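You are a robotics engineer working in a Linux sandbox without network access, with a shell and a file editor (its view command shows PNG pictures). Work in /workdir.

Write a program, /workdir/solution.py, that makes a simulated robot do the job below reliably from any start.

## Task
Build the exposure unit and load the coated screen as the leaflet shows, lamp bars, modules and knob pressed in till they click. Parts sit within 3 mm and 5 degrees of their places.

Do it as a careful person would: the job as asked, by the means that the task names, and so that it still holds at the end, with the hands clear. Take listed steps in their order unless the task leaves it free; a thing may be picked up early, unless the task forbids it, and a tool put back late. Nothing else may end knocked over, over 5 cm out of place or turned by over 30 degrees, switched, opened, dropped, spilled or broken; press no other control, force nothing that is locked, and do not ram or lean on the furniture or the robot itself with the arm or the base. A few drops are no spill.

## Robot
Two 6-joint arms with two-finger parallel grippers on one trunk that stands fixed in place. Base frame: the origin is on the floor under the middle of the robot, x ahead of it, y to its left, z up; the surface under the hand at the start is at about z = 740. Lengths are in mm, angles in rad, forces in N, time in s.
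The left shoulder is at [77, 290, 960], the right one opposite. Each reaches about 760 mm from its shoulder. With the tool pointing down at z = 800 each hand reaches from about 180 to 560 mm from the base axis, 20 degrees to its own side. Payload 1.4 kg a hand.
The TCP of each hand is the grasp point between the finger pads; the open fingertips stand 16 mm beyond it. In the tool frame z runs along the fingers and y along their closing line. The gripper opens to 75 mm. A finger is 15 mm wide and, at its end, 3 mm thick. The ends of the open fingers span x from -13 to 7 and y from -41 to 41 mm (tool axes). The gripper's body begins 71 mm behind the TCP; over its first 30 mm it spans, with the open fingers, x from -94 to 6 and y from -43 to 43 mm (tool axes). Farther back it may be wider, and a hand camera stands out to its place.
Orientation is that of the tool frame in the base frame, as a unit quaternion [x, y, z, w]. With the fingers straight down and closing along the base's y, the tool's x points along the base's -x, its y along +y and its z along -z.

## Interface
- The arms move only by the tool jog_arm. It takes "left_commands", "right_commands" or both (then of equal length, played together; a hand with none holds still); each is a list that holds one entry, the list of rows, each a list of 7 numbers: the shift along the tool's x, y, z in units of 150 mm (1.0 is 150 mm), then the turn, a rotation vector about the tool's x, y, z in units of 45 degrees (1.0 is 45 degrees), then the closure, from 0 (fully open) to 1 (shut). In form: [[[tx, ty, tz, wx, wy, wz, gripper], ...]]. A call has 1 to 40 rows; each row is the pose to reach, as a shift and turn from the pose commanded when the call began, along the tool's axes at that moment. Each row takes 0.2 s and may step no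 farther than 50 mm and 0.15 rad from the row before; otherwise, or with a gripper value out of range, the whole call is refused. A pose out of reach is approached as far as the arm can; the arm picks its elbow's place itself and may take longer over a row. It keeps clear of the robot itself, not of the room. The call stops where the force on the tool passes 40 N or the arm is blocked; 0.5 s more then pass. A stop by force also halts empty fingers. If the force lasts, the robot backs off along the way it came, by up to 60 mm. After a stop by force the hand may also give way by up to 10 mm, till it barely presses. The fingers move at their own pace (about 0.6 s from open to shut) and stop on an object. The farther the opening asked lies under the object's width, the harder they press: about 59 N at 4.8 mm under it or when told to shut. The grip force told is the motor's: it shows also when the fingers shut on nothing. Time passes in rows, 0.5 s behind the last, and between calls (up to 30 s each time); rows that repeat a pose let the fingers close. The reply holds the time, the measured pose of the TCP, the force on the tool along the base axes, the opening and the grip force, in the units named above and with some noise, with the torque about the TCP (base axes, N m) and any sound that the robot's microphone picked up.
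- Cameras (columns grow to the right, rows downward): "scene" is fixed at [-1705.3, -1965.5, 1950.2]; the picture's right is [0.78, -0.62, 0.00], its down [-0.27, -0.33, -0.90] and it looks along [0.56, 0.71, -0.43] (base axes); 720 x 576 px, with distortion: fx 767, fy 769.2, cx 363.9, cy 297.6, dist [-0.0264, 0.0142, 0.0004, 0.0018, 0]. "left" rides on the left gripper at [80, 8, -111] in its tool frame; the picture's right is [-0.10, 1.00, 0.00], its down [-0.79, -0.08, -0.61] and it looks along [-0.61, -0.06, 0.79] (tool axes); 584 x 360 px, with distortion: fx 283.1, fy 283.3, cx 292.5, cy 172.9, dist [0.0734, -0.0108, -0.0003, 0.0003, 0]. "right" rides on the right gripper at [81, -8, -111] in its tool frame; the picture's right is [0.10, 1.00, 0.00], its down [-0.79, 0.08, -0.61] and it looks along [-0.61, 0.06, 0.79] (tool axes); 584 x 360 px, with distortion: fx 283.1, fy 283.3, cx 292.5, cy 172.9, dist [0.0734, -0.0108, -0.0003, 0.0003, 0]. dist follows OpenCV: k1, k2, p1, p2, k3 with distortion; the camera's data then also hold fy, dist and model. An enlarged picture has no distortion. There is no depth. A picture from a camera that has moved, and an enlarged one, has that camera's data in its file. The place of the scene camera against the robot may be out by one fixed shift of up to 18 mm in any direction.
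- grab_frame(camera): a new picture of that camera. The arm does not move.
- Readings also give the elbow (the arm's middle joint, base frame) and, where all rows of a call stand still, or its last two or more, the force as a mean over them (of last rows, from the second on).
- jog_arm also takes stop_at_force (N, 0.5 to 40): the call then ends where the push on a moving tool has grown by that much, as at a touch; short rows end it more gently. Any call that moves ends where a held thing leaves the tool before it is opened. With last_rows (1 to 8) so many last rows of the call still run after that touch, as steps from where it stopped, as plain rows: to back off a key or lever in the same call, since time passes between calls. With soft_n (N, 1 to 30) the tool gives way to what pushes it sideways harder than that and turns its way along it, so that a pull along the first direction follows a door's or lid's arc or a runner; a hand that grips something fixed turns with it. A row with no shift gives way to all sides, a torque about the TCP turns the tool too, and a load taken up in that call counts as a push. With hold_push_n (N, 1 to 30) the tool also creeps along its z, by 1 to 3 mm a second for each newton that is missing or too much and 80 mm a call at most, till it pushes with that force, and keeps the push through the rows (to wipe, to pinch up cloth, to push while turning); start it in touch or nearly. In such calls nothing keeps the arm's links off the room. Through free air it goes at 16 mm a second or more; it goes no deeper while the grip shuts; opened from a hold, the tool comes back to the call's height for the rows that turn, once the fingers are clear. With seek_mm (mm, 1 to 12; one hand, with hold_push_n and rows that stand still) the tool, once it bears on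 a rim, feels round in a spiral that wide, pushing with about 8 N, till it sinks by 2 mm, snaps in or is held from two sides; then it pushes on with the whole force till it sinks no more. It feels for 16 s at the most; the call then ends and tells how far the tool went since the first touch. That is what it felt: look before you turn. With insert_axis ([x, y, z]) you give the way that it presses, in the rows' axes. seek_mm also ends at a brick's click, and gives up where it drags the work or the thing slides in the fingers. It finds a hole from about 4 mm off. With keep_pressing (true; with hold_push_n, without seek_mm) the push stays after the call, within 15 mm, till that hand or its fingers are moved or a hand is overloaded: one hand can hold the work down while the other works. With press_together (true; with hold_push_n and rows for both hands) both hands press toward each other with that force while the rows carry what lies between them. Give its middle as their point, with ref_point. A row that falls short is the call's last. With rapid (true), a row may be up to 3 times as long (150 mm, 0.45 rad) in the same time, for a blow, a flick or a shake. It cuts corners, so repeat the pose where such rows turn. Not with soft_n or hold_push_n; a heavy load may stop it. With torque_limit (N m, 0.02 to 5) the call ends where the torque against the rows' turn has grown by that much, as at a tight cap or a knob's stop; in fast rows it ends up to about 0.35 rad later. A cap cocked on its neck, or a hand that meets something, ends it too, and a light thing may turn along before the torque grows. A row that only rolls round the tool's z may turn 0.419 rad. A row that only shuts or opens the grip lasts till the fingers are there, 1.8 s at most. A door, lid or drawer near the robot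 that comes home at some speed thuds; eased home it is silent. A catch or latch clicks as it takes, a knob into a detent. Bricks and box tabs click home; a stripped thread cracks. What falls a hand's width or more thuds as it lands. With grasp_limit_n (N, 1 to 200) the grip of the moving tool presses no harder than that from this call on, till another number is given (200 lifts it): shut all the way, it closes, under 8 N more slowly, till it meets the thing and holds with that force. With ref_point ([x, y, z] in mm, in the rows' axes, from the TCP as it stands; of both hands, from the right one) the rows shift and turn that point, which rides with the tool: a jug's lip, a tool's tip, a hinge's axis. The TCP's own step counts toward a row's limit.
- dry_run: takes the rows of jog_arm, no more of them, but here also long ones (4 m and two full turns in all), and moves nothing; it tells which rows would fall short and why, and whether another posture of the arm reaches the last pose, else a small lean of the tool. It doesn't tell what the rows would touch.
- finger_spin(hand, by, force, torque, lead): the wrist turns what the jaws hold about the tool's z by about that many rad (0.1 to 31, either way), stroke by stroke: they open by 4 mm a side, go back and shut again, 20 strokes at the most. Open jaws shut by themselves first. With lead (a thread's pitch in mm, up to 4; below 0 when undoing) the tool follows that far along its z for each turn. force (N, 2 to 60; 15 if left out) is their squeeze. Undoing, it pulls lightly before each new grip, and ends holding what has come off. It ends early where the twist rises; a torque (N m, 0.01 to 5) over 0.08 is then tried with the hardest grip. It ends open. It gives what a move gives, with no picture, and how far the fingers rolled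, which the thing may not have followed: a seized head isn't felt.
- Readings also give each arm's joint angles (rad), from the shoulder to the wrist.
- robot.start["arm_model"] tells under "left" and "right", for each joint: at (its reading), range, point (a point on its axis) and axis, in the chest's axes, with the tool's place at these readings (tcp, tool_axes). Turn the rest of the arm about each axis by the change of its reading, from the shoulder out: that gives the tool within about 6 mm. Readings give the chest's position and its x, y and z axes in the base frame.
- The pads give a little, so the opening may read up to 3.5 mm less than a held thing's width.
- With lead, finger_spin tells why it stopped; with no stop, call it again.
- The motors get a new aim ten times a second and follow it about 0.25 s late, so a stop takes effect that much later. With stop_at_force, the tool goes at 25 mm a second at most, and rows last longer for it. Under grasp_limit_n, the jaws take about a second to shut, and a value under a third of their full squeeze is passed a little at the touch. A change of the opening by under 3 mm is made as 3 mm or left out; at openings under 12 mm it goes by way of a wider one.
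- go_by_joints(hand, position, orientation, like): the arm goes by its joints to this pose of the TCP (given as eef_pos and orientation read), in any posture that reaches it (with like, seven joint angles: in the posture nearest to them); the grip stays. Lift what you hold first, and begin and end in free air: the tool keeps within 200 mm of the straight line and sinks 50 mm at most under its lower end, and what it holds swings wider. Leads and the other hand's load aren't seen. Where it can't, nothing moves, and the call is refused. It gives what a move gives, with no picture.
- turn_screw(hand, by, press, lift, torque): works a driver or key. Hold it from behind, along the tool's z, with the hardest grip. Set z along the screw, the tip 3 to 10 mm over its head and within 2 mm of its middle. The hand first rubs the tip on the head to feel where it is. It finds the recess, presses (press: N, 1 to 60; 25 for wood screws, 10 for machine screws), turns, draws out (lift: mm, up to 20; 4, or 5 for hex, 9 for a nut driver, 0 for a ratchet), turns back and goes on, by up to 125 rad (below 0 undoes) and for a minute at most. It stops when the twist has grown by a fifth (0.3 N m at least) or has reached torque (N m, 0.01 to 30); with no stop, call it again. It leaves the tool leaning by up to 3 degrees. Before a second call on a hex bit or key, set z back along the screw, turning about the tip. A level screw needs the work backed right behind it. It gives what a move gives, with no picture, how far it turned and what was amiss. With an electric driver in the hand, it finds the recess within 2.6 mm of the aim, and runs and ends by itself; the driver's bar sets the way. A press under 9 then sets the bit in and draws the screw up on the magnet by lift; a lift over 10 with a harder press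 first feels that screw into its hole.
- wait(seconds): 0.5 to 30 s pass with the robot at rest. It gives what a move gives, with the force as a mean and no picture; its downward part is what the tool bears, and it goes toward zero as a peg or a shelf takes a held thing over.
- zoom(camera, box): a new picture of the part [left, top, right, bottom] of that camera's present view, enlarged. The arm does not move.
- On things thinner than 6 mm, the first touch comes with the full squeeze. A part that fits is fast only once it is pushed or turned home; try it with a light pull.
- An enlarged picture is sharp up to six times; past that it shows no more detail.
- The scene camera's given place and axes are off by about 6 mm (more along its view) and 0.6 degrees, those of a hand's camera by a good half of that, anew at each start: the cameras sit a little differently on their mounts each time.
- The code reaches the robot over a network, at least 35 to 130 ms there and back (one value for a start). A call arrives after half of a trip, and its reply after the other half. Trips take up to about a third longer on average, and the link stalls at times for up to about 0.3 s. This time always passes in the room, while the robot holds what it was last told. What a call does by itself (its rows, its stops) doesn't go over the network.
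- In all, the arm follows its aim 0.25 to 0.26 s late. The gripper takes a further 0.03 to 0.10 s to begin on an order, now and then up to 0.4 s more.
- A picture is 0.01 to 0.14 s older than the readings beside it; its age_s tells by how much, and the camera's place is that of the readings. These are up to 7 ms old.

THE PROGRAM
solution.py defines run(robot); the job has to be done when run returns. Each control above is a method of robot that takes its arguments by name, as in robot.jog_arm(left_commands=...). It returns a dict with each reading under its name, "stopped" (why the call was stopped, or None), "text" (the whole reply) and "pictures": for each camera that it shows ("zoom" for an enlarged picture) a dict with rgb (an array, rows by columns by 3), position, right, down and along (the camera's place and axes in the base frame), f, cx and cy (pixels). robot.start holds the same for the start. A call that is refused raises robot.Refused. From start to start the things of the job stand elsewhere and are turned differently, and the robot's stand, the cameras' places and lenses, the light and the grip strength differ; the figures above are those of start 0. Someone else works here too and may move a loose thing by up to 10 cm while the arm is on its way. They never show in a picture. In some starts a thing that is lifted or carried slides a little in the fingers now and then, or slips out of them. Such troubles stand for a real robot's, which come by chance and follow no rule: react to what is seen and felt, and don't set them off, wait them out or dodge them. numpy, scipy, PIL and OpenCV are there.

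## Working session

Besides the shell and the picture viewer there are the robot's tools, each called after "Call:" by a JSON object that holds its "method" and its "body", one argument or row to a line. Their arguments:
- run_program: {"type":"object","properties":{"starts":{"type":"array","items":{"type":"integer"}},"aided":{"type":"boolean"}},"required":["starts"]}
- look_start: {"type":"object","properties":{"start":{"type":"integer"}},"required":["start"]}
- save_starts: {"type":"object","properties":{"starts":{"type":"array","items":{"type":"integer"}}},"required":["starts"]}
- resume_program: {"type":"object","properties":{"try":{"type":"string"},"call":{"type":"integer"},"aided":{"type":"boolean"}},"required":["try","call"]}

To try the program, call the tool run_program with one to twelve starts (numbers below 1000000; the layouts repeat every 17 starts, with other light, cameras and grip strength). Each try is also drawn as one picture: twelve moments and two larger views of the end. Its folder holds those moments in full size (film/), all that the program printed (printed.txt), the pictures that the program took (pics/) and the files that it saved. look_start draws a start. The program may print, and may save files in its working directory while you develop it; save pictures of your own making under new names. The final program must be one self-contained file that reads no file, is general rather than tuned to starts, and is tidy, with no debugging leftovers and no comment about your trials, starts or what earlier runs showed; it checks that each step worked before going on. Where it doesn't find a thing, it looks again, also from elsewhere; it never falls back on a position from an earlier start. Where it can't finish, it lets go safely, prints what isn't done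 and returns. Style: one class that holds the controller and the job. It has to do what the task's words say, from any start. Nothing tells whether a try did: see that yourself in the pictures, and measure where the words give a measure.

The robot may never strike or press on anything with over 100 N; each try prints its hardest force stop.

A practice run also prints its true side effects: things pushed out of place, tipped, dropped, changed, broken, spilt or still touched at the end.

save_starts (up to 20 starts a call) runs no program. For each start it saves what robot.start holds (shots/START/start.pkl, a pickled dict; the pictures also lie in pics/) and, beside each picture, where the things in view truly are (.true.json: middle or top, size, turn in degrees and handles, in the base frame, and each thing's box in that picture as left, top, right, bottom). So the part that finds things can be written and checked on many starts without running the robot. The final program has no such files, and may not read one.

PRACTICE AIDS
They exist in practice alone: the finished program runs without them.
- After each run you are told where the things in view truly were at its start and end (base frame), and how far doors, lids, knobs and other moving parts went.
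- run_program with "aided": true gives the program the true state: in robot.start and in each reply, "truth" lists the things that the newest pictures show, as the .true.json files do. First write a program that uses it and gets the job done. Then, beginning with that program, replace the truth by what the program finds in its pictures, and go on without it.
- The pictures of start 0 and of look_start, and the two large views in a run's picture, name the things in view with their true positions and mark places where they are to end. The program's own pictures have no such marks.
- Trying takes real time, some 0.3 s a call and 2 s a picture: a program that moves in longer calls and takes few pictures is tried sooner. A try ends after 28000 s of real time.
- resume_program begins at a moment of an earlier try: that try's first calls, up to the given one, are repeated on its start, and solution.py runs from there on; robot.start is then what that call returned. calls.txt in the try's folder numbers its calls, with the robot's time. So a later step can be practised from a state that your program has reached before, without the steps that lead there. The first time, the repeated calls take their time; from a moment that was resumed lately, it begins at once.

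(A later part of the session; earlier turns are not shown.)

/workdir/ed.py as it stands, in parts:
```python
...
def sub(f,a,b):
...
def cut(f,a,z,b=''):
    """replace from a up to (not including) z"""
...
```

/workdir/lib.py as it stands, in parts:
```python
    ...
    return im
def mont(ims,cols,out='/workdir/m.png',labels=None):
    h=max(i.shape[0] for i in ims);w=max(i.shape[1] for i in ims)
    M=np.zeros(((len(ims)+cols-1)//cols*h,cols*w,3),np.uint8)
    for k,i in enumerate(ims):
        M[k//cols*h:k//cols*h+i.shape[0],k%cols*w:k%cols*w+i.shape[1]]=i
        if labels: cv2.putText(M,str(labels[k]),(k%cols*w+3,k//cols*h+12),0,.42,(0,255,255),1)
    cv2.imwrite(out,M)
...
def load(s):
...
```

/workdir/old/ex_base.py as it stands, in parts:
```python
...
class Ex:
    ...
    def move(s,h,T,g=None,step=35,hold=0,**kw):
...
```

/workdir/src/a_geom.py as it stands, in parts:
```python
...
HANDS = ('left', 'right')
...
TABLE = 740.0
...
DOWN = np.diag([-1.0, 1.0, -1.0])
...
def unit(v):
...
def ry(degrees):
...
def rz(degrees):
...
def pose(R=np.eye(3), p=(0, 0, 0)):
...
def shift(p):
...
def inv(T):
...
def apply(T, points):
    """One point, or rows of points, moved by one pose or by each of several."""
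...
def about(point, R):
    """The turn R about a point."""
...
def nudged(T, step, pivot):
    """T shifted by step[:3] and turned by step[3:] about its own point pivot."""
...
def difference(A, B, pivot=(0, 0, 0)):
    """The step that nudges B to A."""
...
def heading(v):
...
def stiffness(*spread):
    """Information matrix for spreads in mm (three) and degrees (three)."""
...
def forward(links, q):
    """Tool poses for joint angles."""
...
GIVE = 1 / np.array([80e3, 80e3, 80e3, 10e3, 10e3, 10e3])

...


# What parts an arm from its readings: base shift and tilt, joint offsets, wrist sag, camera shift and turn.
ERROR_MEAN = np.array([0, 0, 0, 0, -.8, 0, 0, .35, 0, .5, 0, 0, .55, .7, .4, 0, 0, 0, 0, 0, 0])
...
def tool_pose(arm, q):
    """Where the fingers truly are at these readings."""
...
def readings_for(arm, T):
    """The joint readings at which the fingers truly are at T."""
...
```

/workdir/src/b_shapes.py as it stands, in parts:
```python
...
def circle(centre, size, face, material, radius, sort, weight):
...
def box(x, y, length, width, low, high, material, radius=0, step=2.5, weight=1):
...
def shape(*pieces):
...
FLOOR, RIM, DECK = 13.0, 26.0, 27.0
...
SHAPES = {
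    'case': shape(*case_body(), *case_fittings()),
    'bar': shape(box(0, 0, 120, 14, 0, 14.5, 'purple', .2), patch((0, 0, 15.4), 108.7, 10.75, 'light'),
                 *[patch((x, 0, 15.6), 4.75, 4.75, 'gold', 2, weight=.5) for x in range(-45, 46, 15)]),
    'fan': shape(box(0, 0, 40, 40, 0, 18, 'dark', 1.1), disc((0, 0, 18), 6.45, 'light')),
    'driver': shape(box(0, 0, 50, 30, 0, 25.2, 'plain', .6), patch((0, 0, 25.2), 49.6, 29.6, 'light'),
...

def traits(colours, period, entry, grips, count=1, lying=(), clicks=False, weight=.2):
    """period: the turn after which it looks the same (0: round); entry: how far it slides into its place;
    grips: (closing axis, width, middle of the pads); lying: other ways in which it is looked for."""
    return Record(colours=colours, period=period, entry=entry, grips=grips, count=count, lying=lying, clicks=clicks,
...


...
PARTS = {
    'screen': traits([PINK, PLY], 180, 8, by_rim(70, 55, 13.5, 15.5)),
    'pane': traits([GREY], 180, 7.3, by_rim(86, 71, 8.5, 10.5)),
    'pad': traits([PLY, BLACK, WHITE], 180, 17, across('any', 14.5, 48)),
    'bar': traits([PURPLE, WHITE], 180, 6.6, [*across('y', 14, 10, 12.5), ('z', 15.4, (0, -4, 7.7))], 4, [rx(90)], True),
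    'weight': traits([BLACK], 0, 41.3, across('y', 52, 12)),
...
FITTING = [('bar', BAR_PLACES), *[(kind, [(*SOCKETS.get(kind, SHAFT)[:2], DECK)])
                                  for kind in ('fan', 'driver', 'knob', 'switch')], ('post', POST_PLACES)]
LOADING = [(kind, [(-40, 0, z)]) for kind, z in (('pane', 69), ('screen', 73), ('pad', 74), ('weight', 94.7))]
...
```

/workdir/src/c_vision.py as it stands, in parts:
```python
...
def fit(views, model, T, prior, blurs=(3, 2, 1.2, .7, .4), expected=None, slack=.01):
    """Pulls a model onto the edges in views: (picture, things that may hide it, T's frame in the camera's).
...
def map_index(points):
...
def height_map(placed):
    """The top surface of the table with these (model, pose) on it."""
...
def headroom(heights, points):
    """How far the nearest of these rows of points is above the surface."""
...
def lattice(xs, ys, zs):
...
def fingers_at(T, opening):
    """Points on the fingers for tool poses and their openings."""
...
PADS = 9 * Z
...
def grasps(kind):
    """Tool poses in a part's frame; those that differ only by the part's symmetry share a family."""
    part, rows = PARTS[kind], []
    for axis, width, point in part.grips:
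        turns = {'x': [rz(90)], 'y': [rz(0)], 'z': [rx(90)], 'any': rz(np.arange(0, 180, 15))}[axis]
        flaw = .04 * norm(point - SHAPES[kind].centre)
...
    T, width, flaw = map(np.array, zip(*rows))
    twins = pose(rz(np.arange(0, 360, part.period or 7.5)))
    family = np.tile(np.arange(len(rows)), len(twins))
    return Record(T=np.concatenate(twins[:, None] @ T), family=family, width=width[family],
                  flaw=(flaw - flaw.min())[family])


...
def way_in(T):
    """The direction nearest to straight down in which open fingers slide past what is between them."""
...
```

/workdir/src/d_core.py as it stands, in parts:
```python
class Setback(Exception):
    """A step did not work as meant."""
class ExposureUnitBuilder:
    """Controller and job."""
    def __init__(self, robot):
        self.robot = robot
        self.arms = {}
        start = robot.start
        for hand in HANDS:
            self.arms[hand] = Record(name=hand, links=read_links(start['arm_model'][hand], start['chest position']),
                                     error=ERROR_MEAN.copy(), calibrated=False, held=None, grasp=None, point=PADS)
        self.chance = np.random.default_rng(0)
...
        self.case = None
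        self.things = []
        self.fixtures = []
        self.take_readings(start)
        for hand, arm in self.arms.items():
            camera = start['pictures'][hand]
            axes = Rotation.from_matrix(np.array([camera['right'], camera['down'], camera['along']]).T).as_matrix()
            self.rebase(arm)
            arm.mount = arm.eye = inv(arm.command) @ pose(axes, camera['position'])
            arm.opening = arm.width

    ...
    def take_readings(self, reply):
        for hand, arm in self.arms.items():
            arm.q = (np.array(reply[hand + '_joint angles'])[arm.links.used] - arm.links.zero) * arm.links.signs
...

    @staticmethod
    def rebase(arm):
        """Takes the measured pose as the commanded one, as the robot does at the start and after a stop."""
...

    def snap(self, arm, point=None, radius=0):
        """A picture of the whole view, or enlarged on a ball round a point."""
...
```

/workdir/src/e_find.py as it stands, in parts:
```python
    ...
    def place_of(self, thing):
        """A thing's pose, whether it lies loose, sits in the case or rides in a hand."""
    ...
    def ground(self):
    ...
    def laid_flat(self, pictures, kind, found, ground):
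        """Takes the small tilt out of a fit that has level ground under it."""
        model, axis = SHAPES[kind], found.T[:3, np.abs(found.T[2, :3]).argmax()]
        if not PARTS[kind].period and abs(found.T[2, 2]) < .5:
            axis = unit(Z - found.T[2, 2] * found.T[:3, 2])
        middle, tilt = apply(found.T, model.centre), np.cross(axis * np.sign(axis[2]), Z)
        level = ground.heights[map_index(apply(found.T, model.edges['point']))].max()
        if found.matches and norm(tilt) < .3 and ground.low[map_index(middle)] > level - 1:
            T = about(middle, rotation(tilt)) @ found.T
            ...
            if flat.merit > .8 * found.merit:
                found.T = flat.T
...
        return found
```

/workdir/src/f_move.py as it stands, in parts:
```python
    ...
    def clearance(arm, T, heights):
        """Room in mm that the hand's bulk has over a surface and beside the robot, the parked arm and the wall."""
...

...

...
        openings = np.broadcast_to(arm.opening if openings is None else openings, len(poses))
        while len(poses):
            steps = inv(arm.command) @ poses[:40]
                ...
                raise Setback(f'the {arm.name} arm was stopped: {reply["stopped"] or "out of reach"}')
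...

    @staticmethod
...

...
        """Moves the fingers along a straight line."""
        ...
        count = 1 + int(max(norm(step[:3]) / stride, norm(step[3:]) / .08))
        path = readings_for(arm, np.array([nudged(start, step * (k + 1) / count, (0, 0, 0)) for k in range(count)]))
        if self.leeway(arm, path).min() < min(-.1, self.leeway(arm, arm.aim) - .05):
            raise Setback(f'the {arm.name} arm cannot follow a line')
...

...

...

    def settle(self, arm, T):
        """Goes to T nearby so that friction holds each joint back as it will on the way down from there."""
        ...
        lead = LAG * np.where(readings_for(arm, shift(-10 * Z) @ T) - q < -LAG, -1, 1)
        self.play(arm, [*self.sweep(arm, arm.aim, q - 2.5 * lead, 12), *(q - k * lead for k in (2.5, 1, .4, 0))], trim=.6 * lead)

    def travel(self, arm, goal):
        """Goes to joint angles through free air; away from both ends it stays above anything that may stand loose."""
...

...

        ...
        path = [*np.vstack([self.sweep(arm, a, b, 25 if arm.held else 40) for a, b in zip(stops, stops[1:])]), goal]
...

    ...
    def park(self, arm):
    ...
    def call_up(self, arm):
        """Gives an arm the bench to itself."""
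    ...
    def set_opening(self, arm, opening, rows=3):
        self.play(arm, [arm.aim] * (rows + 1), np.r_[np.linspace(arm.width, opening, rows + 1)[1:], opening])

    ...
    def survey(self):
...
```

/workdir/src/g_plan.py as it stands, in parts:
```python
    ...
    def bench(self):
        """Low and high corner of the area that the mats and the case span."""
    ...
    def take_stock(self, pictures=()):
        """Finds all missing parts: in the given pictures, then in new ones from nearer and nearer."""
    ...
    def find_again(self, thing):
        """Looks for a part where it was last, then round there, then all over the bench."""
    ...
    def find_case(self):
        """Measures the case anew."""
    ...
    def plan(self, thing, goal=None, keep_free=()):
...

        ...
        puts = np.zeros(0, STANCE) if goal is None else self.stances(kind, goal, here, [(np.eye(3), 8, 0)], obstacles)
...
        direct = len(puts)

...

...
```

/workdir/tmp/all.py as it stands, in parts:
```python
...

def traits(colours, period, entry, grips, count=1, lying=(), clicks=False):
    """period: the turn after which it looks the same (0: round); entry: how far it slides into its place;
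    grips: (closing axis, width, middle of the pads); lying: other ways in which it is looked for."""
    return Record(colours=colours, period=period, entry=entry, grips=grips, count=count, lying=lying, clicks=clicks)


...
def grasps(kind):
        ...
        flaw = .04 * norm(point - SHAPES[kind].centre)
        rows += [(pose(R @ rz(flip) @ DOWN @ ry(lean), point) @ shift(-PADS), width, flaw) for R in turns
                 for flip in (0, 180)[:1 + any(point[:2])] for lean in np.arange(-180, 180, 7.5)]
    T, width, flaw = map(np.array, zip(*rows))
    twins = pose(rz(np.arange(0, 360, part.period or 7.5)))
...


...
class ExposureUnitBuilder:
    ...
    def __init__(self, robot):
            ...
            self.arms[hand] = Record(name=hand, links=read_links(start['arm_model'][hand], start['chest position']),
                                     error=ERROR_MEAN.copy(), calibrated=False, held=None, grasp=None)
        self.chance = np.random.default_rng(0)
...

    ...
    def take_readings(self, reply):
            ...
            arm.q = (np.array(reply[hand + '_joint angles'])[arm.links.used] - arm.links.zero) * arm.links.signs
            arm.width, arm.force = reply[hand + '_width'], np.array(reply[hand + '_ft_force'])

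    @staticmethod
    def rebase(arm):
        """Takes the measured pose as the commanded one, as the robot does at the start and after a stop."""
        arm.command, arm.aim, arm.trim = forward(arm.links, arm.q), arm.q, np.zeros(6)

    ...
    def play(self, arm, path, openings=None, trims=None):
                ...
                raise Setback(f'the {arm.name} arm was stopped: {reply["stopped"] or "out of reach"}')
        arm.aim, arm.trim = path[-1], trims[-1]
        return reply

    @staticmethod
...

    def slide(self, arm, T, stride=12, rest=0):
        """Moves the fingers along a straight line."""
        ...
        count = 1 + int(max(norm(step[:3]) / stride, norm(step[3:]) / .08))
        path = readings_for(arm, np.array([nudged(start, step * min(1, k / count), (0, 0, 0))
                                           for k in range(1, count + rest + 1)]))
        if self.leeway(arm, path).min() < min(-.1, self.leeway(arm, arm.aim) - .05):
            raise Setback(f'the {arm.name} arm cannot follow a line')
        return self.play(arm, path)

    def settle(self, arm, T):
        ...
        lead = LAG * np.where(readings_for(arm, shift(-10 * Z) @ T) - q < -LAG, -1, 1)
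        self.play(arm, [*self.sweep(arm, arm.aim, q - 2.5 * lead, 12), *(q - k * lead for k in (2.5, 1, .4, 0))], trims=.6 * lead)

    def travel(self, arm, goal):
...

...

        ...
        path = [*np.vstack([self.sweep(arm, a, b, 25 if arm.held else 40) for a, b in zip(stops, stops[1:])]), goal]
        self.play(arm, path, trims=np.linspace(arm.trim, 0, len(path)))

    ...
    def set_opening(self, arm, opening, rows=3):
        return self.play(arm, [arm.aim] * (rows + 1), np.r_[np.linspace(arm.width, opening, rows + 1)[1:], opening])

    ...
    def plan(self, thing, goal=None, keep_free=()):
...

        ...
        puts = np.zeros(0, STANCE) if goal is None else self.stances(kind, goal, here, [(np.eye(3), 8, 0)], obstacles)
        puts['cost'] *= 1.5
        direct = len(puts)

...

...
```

```bash
cd /workdir; python3 - <<'E'
from ed import *
cut('a_geom.py',"def strain(","# What parts an arm",'''def strain(links, q, force, point):
    """How far the commands have to lead rows of joint angles for a point of the tool to push with a force."""
    moves = apply(forward(links, q[:, None] + 1e-5 * np.eye(6)), point) - apply(forward(links, q[:, None]), point)
    return GIVE * (moves * force[:, None]).sum(2) / 1e-5


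''')
sub('c_vision.py',"""        rows += [(pose(R @ rz(flip) @ DOWN @ ry(lean), point) @ shift(-PADS), width, flaw) for R in turns
                 for flip in (0, 180)[:1 + any(point[:2])] for lean in np.arange(-180, 180, 7.5)]
""","""        rows += [(pose(R @ rz(flip) @ DOWN @ ry(lean), point) @ shift(-PADS - back * Z), width, flaw + back / 3)
                 for R in turns for flip in (0, 180)[:1 + any(point[:2])] for lean in np.arange(-180, 180, 7.5)
                 for back in (0, 2.5)[:1 + int(kind == 'post')]]
""")
sub('d_core.py',"arm.command, arm.aim, arm.trim = forward(arm.links, arm.q), arm.q, np.zeros(6)","arm.command, arm.aim, arm.trim, arm.push = forward(arm.links, arm.q), arm.q, np.zeros(6), np.zeros(3)")
sub('d_core.py',"held=None, grasp=None)","held=None, grasp=None, point=PADS)")
sub('d_core.py',"        self.case = None\n","        self.clicks = 0\n        self.case = None\n")
sub('d_core.py',"            arm.width, arm.force = reply[hand + '_width'], np.array(reply[hand + '_ft_force'])\n","            arm.width = reply[hand + '_width']\n        self.clicks += reply.get('text', '').count('click')\n")
cut('f_move.py',"    def play(","        while len(poses):",'''    def play(self, arm, path, openings=None, trim=None, push=None):
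        """Sends joint angles as rows, led by a trim and by what a steadily changing push needs.

        A call that is cut short is a setback."""
        path, arm.trim = np.array(path), arm.trim if trim is None else trim
        pushes = np.linspace(arm.push, arm.push if push is None else push, len(path) + 1)[1:]
        poses = forward(arm.links, path + arm.trim + strain(arm.links, path, pushes, arm.point))
        openings = np.broadcast_to(arm.opening if openings is None else openings, len(poses))
''')
sub('f_move.py',"arm.aim, arm.trim = path[-1], trims[-1]\n        return reply\n","arm.aim, arm.push = path[-1], pushes[-1]\n")
sub('f_move.py',"trims=.6 * lead","trim=.6 * lead")
sub('f_move.py',"self.play(arm, path, trims=np.linspace(arm.trim, 0, len(path)))","self.play(arm, path, trim=np.zeros(6))")
sub('f_move.py',"def slide(self, arm, T, stride=12, rest=0):","def slide(self, arm, T, stride=12, push=None):")
sub('f_move.py',"""[nudged(start, step * min(1, k / count), (0, 0, 0))
                                           for k in range(1, count + rest + 1)]""","[nudged(start, step * (k + 1) / count, (0, 0, 0)) for k in range(count)]")
sub('f_move.py',"        return self.play(arm, path)\n",'''        self.play(arm, path, push=push)

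    def step(self, arm, move, stride=12, push=None):
        self.slide(arm, shift(move) @ tool_pose(arm, arm.aim), stride, push)

    def bear(self, arm, push):
        """Stays where the hand has got to and pushes there with this force."""
        rows = 2 + int(max(norm(push - arm.push) / 2, np.abs(arm.q - arm.aim).max() / .03))
        self.play(arm, np.linspace(arm.aim, arm.q, rows + 1)[1:], trim=np.zeros(6), push=push)
''')
sub('f_move.py',"        return self.play(arm, [arm.aim] * (rows + 1)","        self.play(arm, [arm.aim] * (rows + 1)")
sub('e_find.py',"""                found.T = flat.T
""","""                found.T = flat.T
        found.T = shift(np.clip(-headroom(ground.low, apply(found.T, model.edges['point'])), 0, 4) * Z) @ found.T
""")
sub('b_shapes.py',"lying=(), clicks=False):","lying=(), clicks=False, weight=.2):")
sub('b_shapes.py',"count=count, lying=lying, clicks=clicks)","count=count, lying=lying, clicks=clicks,\n                  weight=weight)")
sub('g_plan.py',"puts['cost'] *= 1.5","puts['cost'] *= 2")
E
cat > src/h_handle.py <<'E'
    # ------------------------------------------------------------ handling parts

    def refit(self, picture, thing, *spread):
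        """Fits a thing to one picture near its known pose; spreads as in stiffness."""
        T = self.place_of(thing)
        views = self.views([picture], thing.kind, T, thing)
        return max((fit(views, SHAPES[thing.kind], T, stiffness(*spread), (*coarse, 1.2, .7, .5, .4))
                    for coarse in ((), (4, 2.8, 1.8))), key=lambda found: found.merit)

    def correct(self, arm, miss, pivot):
        """Moves the hand's aim by what a point of it was seen to miss."""
        self.settle(arm, nudged(tool_pose(arm, arm.aim), miss, pivot))

    def pick(self, arm, thing, stance, grasp):
        model, tool, down = SHAPES[thing.kind], stance['tool'], way_in(stance['tool'])
        gap = min(45, apply(thing.T, model.corners)[:, 2].max() + 24 - tool[2, 3])
        self.call_up(arm)
        arm.opening = min(75, stance['width'] + stance['margin'])
        self.travel(arm, readings_for(arm, shift(-gap * down) @ tool))
        for _ in range(3):
            picture = self.snap(arm, apply(thing.T, model.centre), norm(model.size) / 2 + 12)
            found = self.refit(picture, thing, 5, 5, .7, .5, .5, 4)
            if found.score < .62:
                raise Setback(f'the {thing.kind} is no longer where it was')
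            miss = difference(shift(-gap * down) @ found.T @ inv(thing.T) @ tool, tool_pose(arm, arm.q), PADS)
            self.correct(arm, miss, PADS)
            if norm(miss[:2]) < stance['margin'] / 4:
                break
        self.step(arm, gap * down, 6)
        self.set_opening(arm, 0, 4)
        if not -4.5 < arm.width - stance['width'] < 3:
            raise Setback(f'the fingers did not get the {thing.kind}')
        arm.held, arm.grasp, arm.point, thing.seat = thing, grasp, apply(grasp, model.centre), None
        self.step(arm, 8 * Z, 3, PARTS[thing.kind].weight * Z)
        self.step(arm, 30 * Z)

    def let_go(self, arm, margin=8):
        """Takes all strain off the hand, opens it and draws it out."""
        self.bear(arm, np.zeros(3))
        if arm.held:
            arm.held.T, arm.held = self.place_of(arm.held), None
        arm.point = PADS
        self.set_opening(arm, min(75, arm.width + margin + 1))
        self.step(arm, -35 * way_in(tool_pose(arm, arm.aim)), 7)

    def measure_grasp(self, arm, picture, planned):
        """Fits the held part in the tool's frame; the pads fix it across, but it may have slid or swung between them."""
        thing, tool = arm.held, tool_pose(arm, arm.q)
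        views = self.views([picture], thing.kind, tool @ arm.grasp, thing, tool)
        prior = stiffness(3, .5, 1.5, 1, 5, 1)
        guesses = [arm.grasp, *(shift(x * X) @ about(PADS, ry(swing)) @ arm.grasp for x, swing in ((3, 0), (-3, 0), (0, 8), (0, -8)))]
        found = max((fit(views, SHAPES[thing.kind], guess, prior, (2.5, 1.7, 1.2, .7, .5, .4), planned) for guess in guesses),
                    key=lambda found: found.merit)
        if found.score > .5:
            arm.grasp = found.T

    def set_down(self, arm, stance):
        """Puts the held part on the bench."""
        model = SHAPES[arm.held.kind]
        self.travel(arm, readings_for(arm, shift(25 * Z) @ stance['tool']))
        picture = self.snap(arm, apply(self.place_of(arm.held), model.centre), norm(model.size) / 2 + 12)
        self.measure_grasp(arm, picture, stance['grasp'])
        self.settle(arm, shift(10 * Z) @ stance['tool'] @ stance['grasp'] @ inv(arm.grasp))
        self.step(arm, -11 * Z, 2.5)
        self.bear(arm, -1.5 * Z)
        self.let_go(arm, stance['margin'])

    def line_up(self, arm, seat, planned, aside):
        """Steers the held part by sight to just over its place, and returns that place as this arm sees it."""
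        thing, model = arm.held, SHAPES[arm.held.kind]
        base = next((other for other in self.things if other.kind == SUPPORTS.get(thing.kind)), self.case)
        on_base, over = inv(self.place_of(base)) @ self.case.T @ seat, shift((PARTS[thing.kind].entry + 4) * Z + aside)
        foot = lattice([-.5, .5], [-.5, .5], [0]) * model.size * bool(PARTS[thing.kind].period)
        for look in range(7):
            picture = self.snap(arm, self.place_of(thing)[:3, 3], norm(model.size[:2]) / 2 + 45)
            self.measure_grasp(arm, picture, planned)
            found = self.refit(picture, base, 5, 5, 1.5, .3, .3, 2)
            if found.score < .55:
                raise Setback(f'the {base.kind} is no longer where it was')
            goal, now = found.T @ on_base, self.place_of(thing)
            off = apply(over @ goal, foot) - apply(now, foot)
            if look and norm(off[:, :2], axis=1).max() < .5 + .15 * look and np.abs(off[:, 2]).max() < 3.5:
                break
            self.correct(arm, difference(over @ goal, now) * (.7 if look else 1), arm.grasp[:3, 3])
        return goal

    def insert(self, arm, seat):
        """Slides the held part into its place and presses it home."""
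        thing, part, planned = arm.held, PARTS[arm.held.kind], arm.grasp
        self.travel(arm, readings_for(arm, shift((part.entry + 22) * Z) @ self.case.T @ seat @ inv(planned)))
        ahead = unit(np.cross(tool_pose(arm, arm.q)[:3, 1], Z))
        for aside in (0, 1.3, -1.3, 2.6, -2.6):
            goal, clicks = self.line_up(arm, seat, planned, aside * ahead), self.clicks

            def height():
                return (inv(goal) @ self.place_of(thing))[2, 3]

            self.step(arm, (max(part.entry - 8, 0) - height()) * Z, 2)
            self.bear(arm, -2 * Z)
            if height() < part.entry - 2.5:
                self.step(arm, -max(height(), 0) * Z, 4)
                for force in (8, 14, 20, 26, 31) if part.clicks else (4,):
                    self.bear(arm, -force * Z)
                    if self.clicks > clicks:
                        break
                if self.clicks > clicks or height() < 3:
                    self.let_go(arm)
                    thing.seat = seat
                    return
            self.bear(arm, part.weight * Z)
            self.step(arm, (part.entry + 8 - height()) * Z, 4)
        raise Setback(f'the {thing.kind} does not go in')

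    # ------------------------------------------------------------ moving the case

    def lane(self, goal):
        """The room that the case sweeps on its way to a goal."""
        block = shape(box(0, 0, 296, 206, 0, 40, 'plain'))
        return [(block, nudged(self.case.T, share * difference(goal, self.case.T), (0, 0, 0))) for share in np.linspace(0, 1, 7)]

    def working_place(self):
        """The nearest place between the mats to which the case can be drawn."""
        fixed = height_map([(SHAPES[fixture.kind], fixture.T) for fixture in self.fixtures]) > TABLE + 1
        front = apply(self.case.T, SHAPES['case'].corners)[:, 0].min()
        farthest = min(front - self.bench()[0, 0] + 25, self.case.T[0, 3] - 345)
        moves = [shift((-pull, aside, 0)) @ self.case.T for pull in np.arange(farthest, 20, -20) for aside in (0, 10, -10, 20, -20)]
        touched = (fixed & (height_map(self.lane(self.case.T)[:1]) > TABLE + 1)).sum()
        return next((goal for goal in moves if (fixed & (height_map(self.lane(goal)) > TABLE + 1)).sum() <= touched), self.case.T)

    def clear_lane(self, goal):
        lane = self.lane(goal)
        swept = height_map(lane)
        for _ in range(10):
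            blocking = [thing for thing in self.things if thing.seat is None
                        and swept[map_index(apply(thing.T, SHAPES[thing.kind].edges['point']))].max() > TABLE + 1]
            if not blocking:
                return
            self.attempt(blocking, None, lane)
        raise Setback('the way of the case cannot be cleared')

    def rim_hold(self, goal):
        """The arm and the tool's pose on the case's rim, nearly in line with its weight, that serve best for a move."""
        obstacles, options = self.obstacles(self.case), []
        holds = [pose(rz(turned + flip) @ DOWN @ ry(lean), (*point, RIM - 1.5 + abs(lean) / 15)) @ shift(-PADS)
                 for turned, point in [*((0, (x, y)) for x in range(-40, 21, 10) for y in (-93.5, 93.5)),
                                       *((90, (-138.5, y)) for y in range(-40, 41, 10))]
                 for flip in (0, 180) for lean in range(-30, 31, 10)]
        T = self.case.T @ np.array(holds)
        out_of_line = (apply(T, PADS) - apply(self.case.T, (25, 0, 0)))[:, 1]
        for arm in self.arms.values():
            leeway = np.min([self.leeway(arm, readings_for(arm, shift(up * Z) @ end @ holds))
                             for end in (self.case.T, goal) for up in (0, 50)], axis=0)
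            room = np.min([headroom(obstacles.wide, fingers_at(T, 18)), self.clearance(arm, T, obstacles.far),
                           self.clearance(arm, goal @ holds, obstacles.far)], axis=0)
            cost = np.abs(out_of_line) / 15 + 5 * (1 + T[:, 2, 2]) + 12 * np.maximum(0, .4 - leeway) + 100 * ((room < 0) | (leeway < 0))
            options.append((cost.min(), arm, holds[cost.argmin()]))
        cost, arm, hold = min(options, key=lambda option: option[0])
        if cost >= 100:
            raise Setback('the case cannot be taken by its rim')
        return arm, hold

    def move_case(self, goal):
        """Slides the case by its rim, with a push that grows until it keeps up."""
        if norm((goal - self.case.T)[:2, 3]) < 15:
            return
        self.clear_lane(goal)
        self.find_case()
        arm, hold = self.rim_hold(goal)
        self.call_up(arm)
        arm.opening = 18
        self.travel(arm, readings_for(arm, shift(30 * Z) @ self.case.T @ hold))
        found = self.refit(self.snap(arm), self.case, 5, 5, 1.5, .3, .3, 2)
        if found.score < .55:
            raise Setback('the case is no longer where it was')
        self.correct(arm, difference(shift(20 * Z) @ found.T @ hold, tool_pose(arm, arm.q), PADS), PADS)
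        self.step(arm, -22 * Z, 5)
        self.set_opening(arm, 0)
        if not 1.5 < arm.width < 6:
            raise Setback('the fingers did not get the rim')
        start, way, force = tool_pose(arm, arm.q), (goal - self.case.T)[:3, 3], 5
        for _ in range(30):
            gone = (tool_pose(arm, arm.q) - start)[:3, 3] @ unit(way)
            if gone > norm(way) + 2:
                break
            behind = (tool_pose(arm, arm.aim) - start)[:3, 3] @ unit(way) - gone
            force = np.clip(force + .12 * (behind - 3), 0, 24)
            self.slide(arm, shift(min(gone + 18, norm(way) + 10) * unit(way)) @ start, 3, force * unit(way))
        self.let_go(arm, 14)
        self.find_case()

    # ------------------------------------------------------------ the job

    def recover(self, thing):
        """Frees the hands after a setback and finds out how things stand."""
        for arm in self.arms.values():
            if arm.held and arm.width > 6:
                raise NotImplementedError
            elif arm.opening < 3:
                self.let_go(arm, 14)
        self.find_case()
        if thing and thing.seat is None:
            self.find_again(thing)

    def attempt(self, things, seats, keep_free=()):
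        """Takes the handiest of some parts one hop toward the handiest of some seats, or out of the way."""
        thing = things[0]
        try:
            seat = seats[0] if seats else None
            plan = self.plan(thing, None if seat is None else self.case.T @ seat, keep_free)
            arm = self.arms[HANDS[plan.pick['arm']]]
            self.pick(arm, thing, plan.pick, plan.put['grasp'])
            if plan.arrives:
                self.insert(arm, seat)
            else:
                self.set_down(arm, plan.put)
                self.find_again(thing)
        except Setback as setback:
            print(f'Setback: {setback}.')
            self.recover(thing)

    def open_seats(self, kind, places):
        taken = [thing.seat[:3, 3] for thing in self.things if thing.kind == kind and thing.seat is not None]
        return [shift(place) for place in places if all(norm(place - other) > 10 for other in taken)]

    def install(self, steps):
        for kind, places in steps:
            for _ in range(5 + 3 * len(places)):
                loose = [thing for thing in self.things if thing.kind == kind and thing.seat is None]
                if loose:
                    self.attempt(loose, self.open_seats(kind, places))

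    def build(self):
        self.take_stock(self.survey())
        home = self.case.T
        self.move_case(self.working_place())
        self.install(FITTING)
        self.move_case(home)
        self.install(LOADING)
        for arm in self.arms.values():
            self.park(arm)
E
cat > dev.py <<'E'


# ---- dev only
import pickle,time,traceback,sys,os,functools
np.set_printoptions(precision=2,suppress=True,linewidth=170)
KIND={'exposure unit case':'case','lamp bar':'bar','cooling fan':'fan','lamp driver':'driver','timer knob':'knob','switch module':'switch','corner post':'post','framed glass pane':'pane','coated screen':'screen','pressure pad':'pad','ring weight':'weight'}
LOG=open('log.txt','w');DEV=Record(R=None,B=None,depth=0,shots=[],states={})
def log(*a): print('%4d %6.1f'%(DEV.R.n,DEV.R.t),' '*DEV.depth,*a,file=LOG,flush=True)
def tilt(T): return np.degrees(np.arccos(np.clip(T[2,2],-1,1)))
def pdesc(T,kind=None): return '%s y%.1f T%.1f'%((apply(T,SHAPES[kind].centre) if kind else T[:3,3]).round(1),heading(T[:3,0]),tilt(T))
def d6(A,B,p=(0,0,0)): return (difference(A,B,p)*[1,1,1,57.3,57.3,57.3]).round(1)
class Rec:
    def __init__(s,r): s.r=r;s.start=r.start;s.Refused=r.Refused;s.n=0;s.t=0;s.truth=[]
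    def __getattr__(s,name):
        def f(**k):
            s.n+=1;r=getattr(s.r,name)(**k);s.t=r.get('time_s',s.t);s.truth=r.get('truth',s.truth)
            if name!='zoom':
                s.last=r;x=[l for l in r['text'].split('\n') if not l.startswith(('left','right','chest','time'))]
                if x:log('   >>',x)
            return r
        return f
def truth(kind,p):
    t=min([t for t in DEV.R.truth if KIND.get(t['name'])==kind],key=lambda t:norm(p-t['centre']),default=None)
    return '' if t is None else 'true %s y%d T%d'%(t['centre'],t['yaw'],t['tilt'])
def shot(tag,f):
    for m in f.matches: DEV.shots.append((DEV.R.n,tag,m.picture.n,m.pixels.astype(np.float32),m.crisp.astype(np.float16)))
PICS={}
def hook(name,before=None,after=None):
    f=getattr(ExposureUnitBuilder,name)
    def g(s,*a,**k):
        if before:before(s,*a,**k)
        DEV.depth+=1
        try:r=f(s,*a,**k)
        except Setback as e:
            if not getattr(e,'seen',0):log('SETBACK in',name,e);e.seen=1
            raise
        finally:DEV.depth-=1
        if after:after(s,r,*a,**k)
        return r
    setattr(ExposureUnitBuilder,name,g)
def st(x): T=x['tool'];return '%s@%s tilt%d ask%d m%d'%(HANDS[x['arm']][0],T[:3,3].round().astype(int),180-tilt(T),np.degrees(np.arcsin(abs(T[2,1]))),x['margin'])
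def keep(s,*a,**k):
    if not any(arm.held for arm in s.arms.values()): DEV.states[DEV.R.n]=pickle.dumps({k:v for k,v in vars(s).items() if k!='robot'});log('-- state')
def snapped(s,p,*a,**k): p.n=DEV.R.n;PICS[p.n]=(cv2.imencode('.jpg',p.rgb[...,::-1],[1,97])[1],p.arm.name,p.q,p.width,p.focal,p.centre)
def held(s,arm): return (d6(s.place_of(arm.held),DEV.goal) if getattr(DEV,'goal',None) is not None else pdesc(s.place_of(arm.held)),truth(arm.held.kind,s.place_of(arm.held)[:3,3])) if arm.held else (tool_pose(arm,arm.q)[:3,3],)
hook('snap',None,snapped)
hook('attempt',keep);hook('move_case',lambda s,g:(keep(s),log('move_case',pdesc(s.case.T),'->',pdesc(g))))
hook('inspect',None,lambda s,f,kind,T:(log('inspect',kind,'%.2f'%f.score,pdesc(f.T,kind),truth(kind,f.T[:3,3])),shot('inspect '+kind,f)))
hook('find_case',None,lambda s,r:log('case',pdesc(s.case.T),truth('case',X)))
hook('plan',None,lambda s,P,t,*a:log('plan',t.kind,'%.1f'%P.cost,st(P.pick),'->',st(P.put),'' if P.arrives else 'STAGE'))
hook('refit',None,lambda s,f,p,t,*a:(log('refit',t.kind,'%.2f n%d'%(f.score,f.sought),d6(f.T,s.place_of(t))),shot(t.kind,f)))
hook('correct',lambda s,arm,m,p:log('correct',(m*[1,1,1,57.3,57.3,57.3]).round(1)))
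hook('pick',lambda s,*a:setattr(DEV,'goal',None),lambda s,r,arm,t,*a:log('picked',t.kind,'w',arm.width,'sag',d6(tool_pose(arm,arm.q),tool_pose(arm,arm.aim))))
hook('measure_grasp',None,lambda s,r,arm,p,pl:(f:=fit(s.views([p],arm.held.kind,s.place_of(arm.held),arm.held),SHAPES[arm.held.kind],s.place_of(arm.held),stiffness(*[.01]*6),(.4,)),log('grasp %.2f n%d'%(f.score,f.sought),d6(arm.grasp,pl,apply(inv(pl),PADS))),shot('held',f)))
hook('line_up',None,lambda s,g,*a:setattr(DEV,'goal',g))
hook('bear',None,lambda s,r,arm,F:log('bear %.0f'%F[2],*held(s,arm),'F',DEV.R.last[arm.name+'_ft_force'],'w',arm.width))
hook('slide',None,lambda s,r,arm,*a,**k:(arm.held or arm.push.any()) and log('slide',*held(s,arm),'push',arm.push.round(1)))
for n in('insert','set_down','recover','find_again','travel'):hook(n,None if n=='travel' else functools.partial(lambda n,s,*a:log(n),n))
def dev_run(robot,job):
    R=DEV.R=Rec(robot);t=time.process_time();B=DEV.B=ExposureUnitBuilder.__new__(ExposureUnitBuilder)
    try:
        if 'RESUME' in globals():
            run_dir,n=RESUME;vars(B).update(pickle.loads(pickle.load(open(f'/workdir/runs/{run_dir}/dev.pkl','rb'))['states'][n]));B.robot=R;R.n=n
        else:B.__init__(R)
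        job(B)
    except Exception: traceback.print_exc(file=sys.stdout);traceback.print_exc(file=LOG)
    log('end; cpu %.0f'%(time.process_time()-t));pickle.dump(dict(shots=DEV.shots,pics=PICS,states=DEV.states),open('dev.pkl','wb'))
def run(robot): dev_run(robot,globals().get('JOB',lambda B:B.build()))
E
cat > show.py <<'E'
"""show.py RUN first last [cols] [scale]: pictures of a dev run with their fits"""
import sys,pickle,cv2,numpy as np,glob
D=pickle.load(open(glob.glob(f'/workdir/runs/{sys.argv[1]}/dev.pkl')[0],'rb'));ns=[]
for r in sys.argv[2].split(','):
    a,*b=map(int,r.split('-'));ns+=[n for n in D['pics'] if a<=n<=(b or [a])[0]]
cols=int(sys.argv[3]) if len(sys.argv)>3 else 3;sc=float(sys.argv[4]) if len(sys.argv)>4 else min(1.5,2.6/cols);ims=[]
for n in ns:
    im=cv2.imdecode(D['pics'][n][0],1);im=cv2.resize(im,None,fx=sc,fy=sc,interpolation=cv2.INTER_AREA if sc<1 else cv2.INTER_CUBIC);tags=[]
    for _,tag,k,px,g in D['shots']:
        if k==n:
            tags.append(tag)
            for u,c in zip(px,g):cv2.circle(im,tuple((((u+.5)*sc-.5)*16).astype(int)),12,((255,255,0) if tag=='held' else (0,255,0)) if c>.2 else (0,0,255),-1,cv2.LINE_AA,4)
    cv2.putText(im,f'{n} '+' '.join(dict.fromkeys(tags)),(3,12),0,.42,(0,255,255),1);ims.append(im)
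h=max(i.shape[0] for i in ims);w=max(i.shape[1] for i in ims);M=np.zeros((-(-len(ims)//cols)*h,min(cols,len(ims))*w,3),np.uint8)
for k,i in enumerate(ims):M[k//cols*h:k//cols*h+i.shape[0],k%cols*w:k%cols*w+i.shape[1]]=i
cv2.imwrite('/workdir/m.png',M)
E
cat src/*.py dev.py > solution.py; python3 -c "
import ast;ast.parse(open('solution.py').read())"
```

```text
(no output)
```

Call:
{"method": "run_program", "body": {
  "starts": [3],
  "aided": true
}}

```text
start 3: the program ran to its end; ended at 436 s after 238 calls; force stops 0; side effects: uv lamp3 is still touched; picture: runs/015_start3/film.png
truly, at the start (base frame, mm): exposure unit case middle [482.0, 48.0, 759.0], turned -94.0 degrees; corner post middle [387.0, 280.0, 780.0], turned 60.0 degrees; corner post middle [436.0, 266.0, 780.0], turned -89.0 degrees; corner post middle [314.0, 384.0, 771.0], turned -28.0 degrees; corner post middle [316.0, 233.0, 771.0], turned 72.0 degrees; framed glass pane middle [587.0, 412.0, 755.0], turned -79.0 degrees; coated screen middle [408.0, 393.0, 758.0], turned -89.0 degrees; pressure pad middle [623.0, -194.0, 780.0], turned -89.0 degrees; ring weight middle [658.0, -320.0, 760.0], turned -12.0 degrees; lamp bar middle [538.0, -196.0, 757.0], turned -89.0 degrees; lamp bar middle [338.0, -146.0, 757.0], turned 103.0 degrees; lamp bar middle [450.0, -198.0, 757.0], turned -89.0 degrees; lamp bar middle [406.0, -198.0, 757.0], turned -89.0 degrees; lamp driver middle [337.0, -379.0, 764.0], turned -176.0 degrees; cooling fan middle [481.0, -293.0, 758.0], turned -179.0 degrees; switch module middle [554.0, -330.0, 760.0], turned -94.0 degrees
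truly, at the end (base frame, mm): exposure unit case middle [407.0, 50.0, 759.0], turned -93.0 degrees; corner post middle [387.0, 280.0, 780.0], turned 60.0 degrees; corner post middle [436.0, 266.0, 780.0], turned -89.0 degrees; corner post middle [314.0, 384.0, 771.0], turned -28.0 degrees; corner post middle [316.0, 233.0, 771.0], turned 72.0 degrees; framed glass pane middle [587.0, 412.0, 755.0], turned -79.0 degrees; coated screen middle [408.0, 393.0, 758.0], turned -89.0 degrees; pressure pad middle [623.0, -194.0, 780.0], turned -89.0 degrees; ring weight middle [658.0, -320.0, 760.0], turned -12.0 degrees; lamp bar middle [538.0, -196.0, 757.0], turned -89.0 degrees; lamp bar middle [360.0, -210.0, 757.0], turned 90.0 degrees; lamp bar middle [356.0, 94.0, 791.0], turned -93.0 degrees; lamp bar middle [406.0, -198.0, 757.0], turned -89.0 degrees; lamp driver middle [337.0, -379.0, 764.0], turned -176.0 degrees; cooling fan middle [481.0, -293.0, 758.0], turned -179.0 degrees; switch module middle [554.0, -330.0, 760.0], turned -94.0 degrees
Traceback (most recent call last):
  File "solution.py", line 1660, in dev_run
    job(B)
    ~~~^^^
  File "solution.py", line 1663, in <lambda>
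    def run(robot): dev_run(robot,globals().get('JOB',lambda B:B.build()))
                                                               ~~~~~~~^^
  File "solution.py", line 1591, in build
    self.install(FITTING)
    ~~~~~~~~~~~~^^^^^^^^^
  File "solution.py", line 1585, in install
    self.attempt(loose, self.open_seats(kind, places))
    ~~~~~~~~~~~~^^^^^^^^^^^^^^^^^^^^^^^^^^^^^^^^^^^^^^
  File "solution.py", line 1628, in g
    try:r=f(s,*a,**k)
          ~^^^^^^^^^^
  File "solution.py", line 1568, in attempt
    self.insert(arm, seat)
    ~~~~~~~~~~~^^^^^^^^^^^
  File "solution.py", line 1628, in g
    try:r=f(s,*a,**k)
          ~^^^^^^^^^^
  File "solution.py", line 1448, in insert
    goal, clicks = self.line_up(arm, seat, planned, aside * ahead), self.clicks
                   ~~~~~~~~~~~~^^^^^^^^^^^^^^^^^^^^^^^^^^^^^^^^^^^
  File "solution.py", line 1628, in g
    try:r=f(s,*a,**k)
          ~^^^^^^^^^^
  File "solution.py", line 1426, in line_up
    base = next((other for other in self.things if other.kind == SUPPORTS.get(thing.kind)), self.case)
  File "solution.py", line 1426, in <genexpr>
    base = next((other for other in self.things if other.kind == SUPPORTS.get(thing.kind)), self.case)
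                                                                 ^^^^^^^^
NameError: name 'SUPPORTS' is not defined
```

```bash
cd /workdir
cat runs/015_start3/log.txt | head -90 | cut -c1-150
```

```text
  66  115.3  inspect screen 0.95 [412.5 391.5 758.9] y90.7 T0.1 true [408.0, 393.0, 758.0] y-89 T0
  72  133.7  inspect pane 0.90 [590.6 408.2 756. ] y100.2 T0.1 true [587.0, 412.0, 755.0] y-79 T0
  79  153.6  inspect pad 0.97 [ 625.1 -197.7  781.4] y91.1 T0.2 true [623.0, -194.0, 780.0] y-89 T0
  85  173.0  inspect bar 0.78 [ 540.  -198.6  757.4] y91.2 T0.1 true [538.0, -196.0, 757.0] y-89 T0
  91  179.2  inspect bar 0.82 [ 453.1 -201.1  757.7] y91.0 T0.1 true [450.0, -198.0, 757.0] y-89 T0
  97  186.4  inspect bar 0.75 [ 408.8 -200.7  757.4] y91.2 T0.0 true [406.0, -198.0, 757.0] y-89 T0
 103  194.2  inspect bar 0.76 [ 340.6 -148.2  757.1] y103.0 T0.1 true [338.0, -146.0, 757.0] y103 T0
 109  205.4  inspect weight 1.00 [ 660.3 -324.5  760.6] y-14.8 T0.0 true [658.0, -320.0, 760.0] y-12 T0
 115  216.7  inspect fan 0.94 [ 482.7 -296.3  758.6] y1.0 T0.0 true [481.0, -293.0, 758.0] y-179 T0
 121  227.4  inspect switch 0.94 [ 556.4 -334.3  760.7] y85.6 T0.1 true [554.0, -330.0, 760.0] y-94 T0
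 127  241.6  inspect driver 0.91 [ 339.  -382.9  764.8] y3.9 T0.2 true [337.0, -379.0, 764.0] y-176 T0
 133  254.1  inspect knob 0.98 [ 346.1 -315.8  759.1] y-5.6 T0.0 
 140  281.8  inspect post 0.99 [439.5 264.1 780.7] y-26.4 T0.1 true [436.0, 266.0, 780.0] y-89 T0
 146  288.8  inspect post 0.98 [391.3 279.1 780.8] y-76.1 T0.1 true [387.0, 280.0, 780.0] y60 T0
 152  296.9  inspect post 0.95 [319.4 231.8 771.5] y-161.0 T0.1 true [316.0, 233.0, 771.0] y72 T0
 158  304.6  inspect post 0.29 [393.6 129.3 756. ] y174.8 T93.1 true [316.0, 233.0, 771.0] y72 T0
 164  312.9  inspect post 0.35 [324.5 255.8 750. ] y-179.4 T89.1 true [316.0, 233.0, 771.0] y72 T0
 170  321.8  inspect post 0.92 [318.  383.5 771.5] y63.4 T0.2 true [314.0, 384.0, 771.0] y-28 T0
 170  321.8  -- state
 170  321.8  move_case [484.5  45.9 740. ] y-93.8 T0.0 -> [412.7  45.9 740. ] y-93.8 T0.0
 170  321.8   -- state
 170  321.8    plan bar 4.2 r@[ 340 -147  769] tilt7 ask0 m16 -> r@[ 361 -210  768] tilt7 ask0 m16 STAGE
 174  332.6     refit bar 0.80 n244 [-0.4  1.  -0.5  0.6  1.2  0.1]
 174  332.6     correct [-2.6  0.5 -5.8  0.1  1.6  0.1]
 178  339.7     slide [ 337.6 -148.8  749.2] y103.3 T1.6 true [336.0, -147.0, 757.0] y103 T1 push [0.  0.  0.2]
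 179  340.9     slide [ 335.5 -151.2  777.3] y103.3 T2.0 true [334.0, -149.0, 785.0] y103 T1 push [0.  0.  0.2]
 179  340.9    picked bar w 13.1 sag [-2.1 -3.3 -4.8 -0.7  0.3  0.1]
 179  340.9    set_down
 181  342.5     grasp 0.74 n135 [ 0.8  0.1 -1.7 -0.3 -0.2 -0. ]
 183  346.0     slide [ 361.5 -211.7  750.5] y90.5 T0.2 true [359.0, -210.0, 758.0] y90 T1 push [0.  0.  0.2]
 184  347.0     bear -2 [ 361.7 -212.3  750.6] y90.4 T0.2 true [359.0, -210.0, 758.0] y90 T1 F [-1.9, -1.6, 2.3] w 13.1
 185  348.0     bear 0 [ 362.  -213.6  750.9] y90.4 T0.3 true [360.0, -210.0, 758.0] y91 T1 F [-1.2, -0.5, 0.2] w 13.1
 187  351.4    find_again
 193  358.3     inspect bar 0.69 [ 361.8 -213.1  756.9] y90.4 T0.0 true [360.0, -210.0, 757.0] y90 T0
 205  373.8     inspect bar 0.86 [ 361.4 -212.9  757.7] y90.3 T0.1 true [360.0, -210.0, 757.0] y90 T0
 209  382.6   case [484.8  44.1 740. ] y-94.0 T0.0 true [482.0, 48.0, 759.0] y-94 T0
 211  387.5   refit case 0.98 n777 [-0.9  1.7  0.1 -0.1 -0.1  0.2]
 211  387.5   correct [ -0.1  -0.4 -11.3  -0.   -0.4  -0.1]
 215  394.5   slide [384.29  31.83 768.46] push [-4.5  0.1  0. ]
 216  395.6   slide [383.73  31.62 768.75] push [-5.8  0.1  0. ]
 217  396.4   slide [379.88  32.83 768.1 ] push [-7.5  0.2  0. ]
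 218  397.3   slide [369.72  32.8  768.21] push [-8.8  0.2  0. ]
 219  398.7   slide [358.48  33.7  768.01] push [-9.4  0.2  0. ]
 220  400.1   slide [347.14  33.97 768.45] push [-9.8  0.2  0. ]
 221  401.5   slide [332.13  34.94 767.72] push [-10.3   0.2   0. ]
 222  403.3   slide [316.51  34.24 768.28] push [-10.3   0.2   0. ]
 223  404.5   slide [309.82  35.08 767.91] push [-10.2   0.2   0. ]
 224  406.5   bear 0 [313.67  34.05 768.04] F [4.1, -5.2, 0.3] w 2.9
 228  412.0   case [410.3  50.  740. ] y-93.1 T0.0 true [407.0, 50.0, 759.0] y-93 T0
 228  412.0  -- state
 228  412.0   plan bar 2.5 r@[ 453 -202  769] tilt7 ask0 m16 -> r@[358  92 772] tilt7 ask0 m8 
 232  422.6    refit bar 0.90 n240 [-0.3  1.2 -0.4  0.3  0.5  0.3]
 232  422.6    correct [-1.7  2.6 -3.   0.6  0.6  0.4]
 236  428.9    slide [ 448.9 -202.2  749.1] y-88.5 T1.4 true [446.0, -199.0, 758.0] y-88 T1 push [0.  0.  0.2]
 237  430.1    slide [ 448.4 -200.3  778.5] y-88.3 T1.5 true [446.0, -198.0, 787.0] y-88 T1 push [0.  0.  0.2]
 237  430.1   picked bar w 13.1 sag [-2.7 -1.7 -6.9 -0.5  0.8  0.3]
 237  430.1   insert
Traceback (most recent call last):
  File "solution.py", line 1660, in dev_run
    job(B)
    ~~~^^^
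  File "solution.py", line 1663, in <lambda>
    def run(robot): dev_run(robot,globals().get('JOB',lambda B:B.build()))
                                                               ~~~~~~~^^
  File "solution.py", line 1591, in build
    self.install(FITTING)
    ~~~~~~~~~~~~^^^^^^^^^
  File "solution.py", line 1585, in install
    self.attempt(loose, self.open_seats(kind, places))
    ~~~~~~~~~~~~^^^^^^^^^^^^^^^^^^^^^^^^^^^^^^^^^^^^^^
  File "solution.py", line 1628, in g
    try:r=f(s,*a,**k)
          ~^^^^^^^^^^
  File "solution.py", line 1568, in attempt
    self.insert(arm, seat)
    ~~~~~~~~~~~^^^^^^^^^^^
  File "solution.py", line 1628, in g
    try:r=f(s,*a,**k)
          ~^^^^^^^^^^
  File "solution.py", line 1448, in insert
    goal, clicks = self.line_up(arm, seat, planned, aside * ahead), self.clicks
                   ~~~~~~~~~~~~^^^^^^^^^^^^^^^^^^^^^^^^^^^^^^^^^^^
  File "solution.py", line 1628, in g
    try:r=f(s,*a,**k)
          ~^^^^^^^^^^
  File "solution.py", line 1426, in line_up
    base = next((other for other in self.things if other.kind == SUPPORTS.get(thing.kind)), self.case)
  File "solution.py", line 1426, in <genexpr>
    base = next((other for other in self.things if other.kind == SUPPORTS.get(thing.kind)), self.case)
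                                                                 ^^^^^^^^
```

```bash
cd /workdir; python3 show.py 015_start3 174,181,189-193,232 3 1
```

```text
(no output)
```

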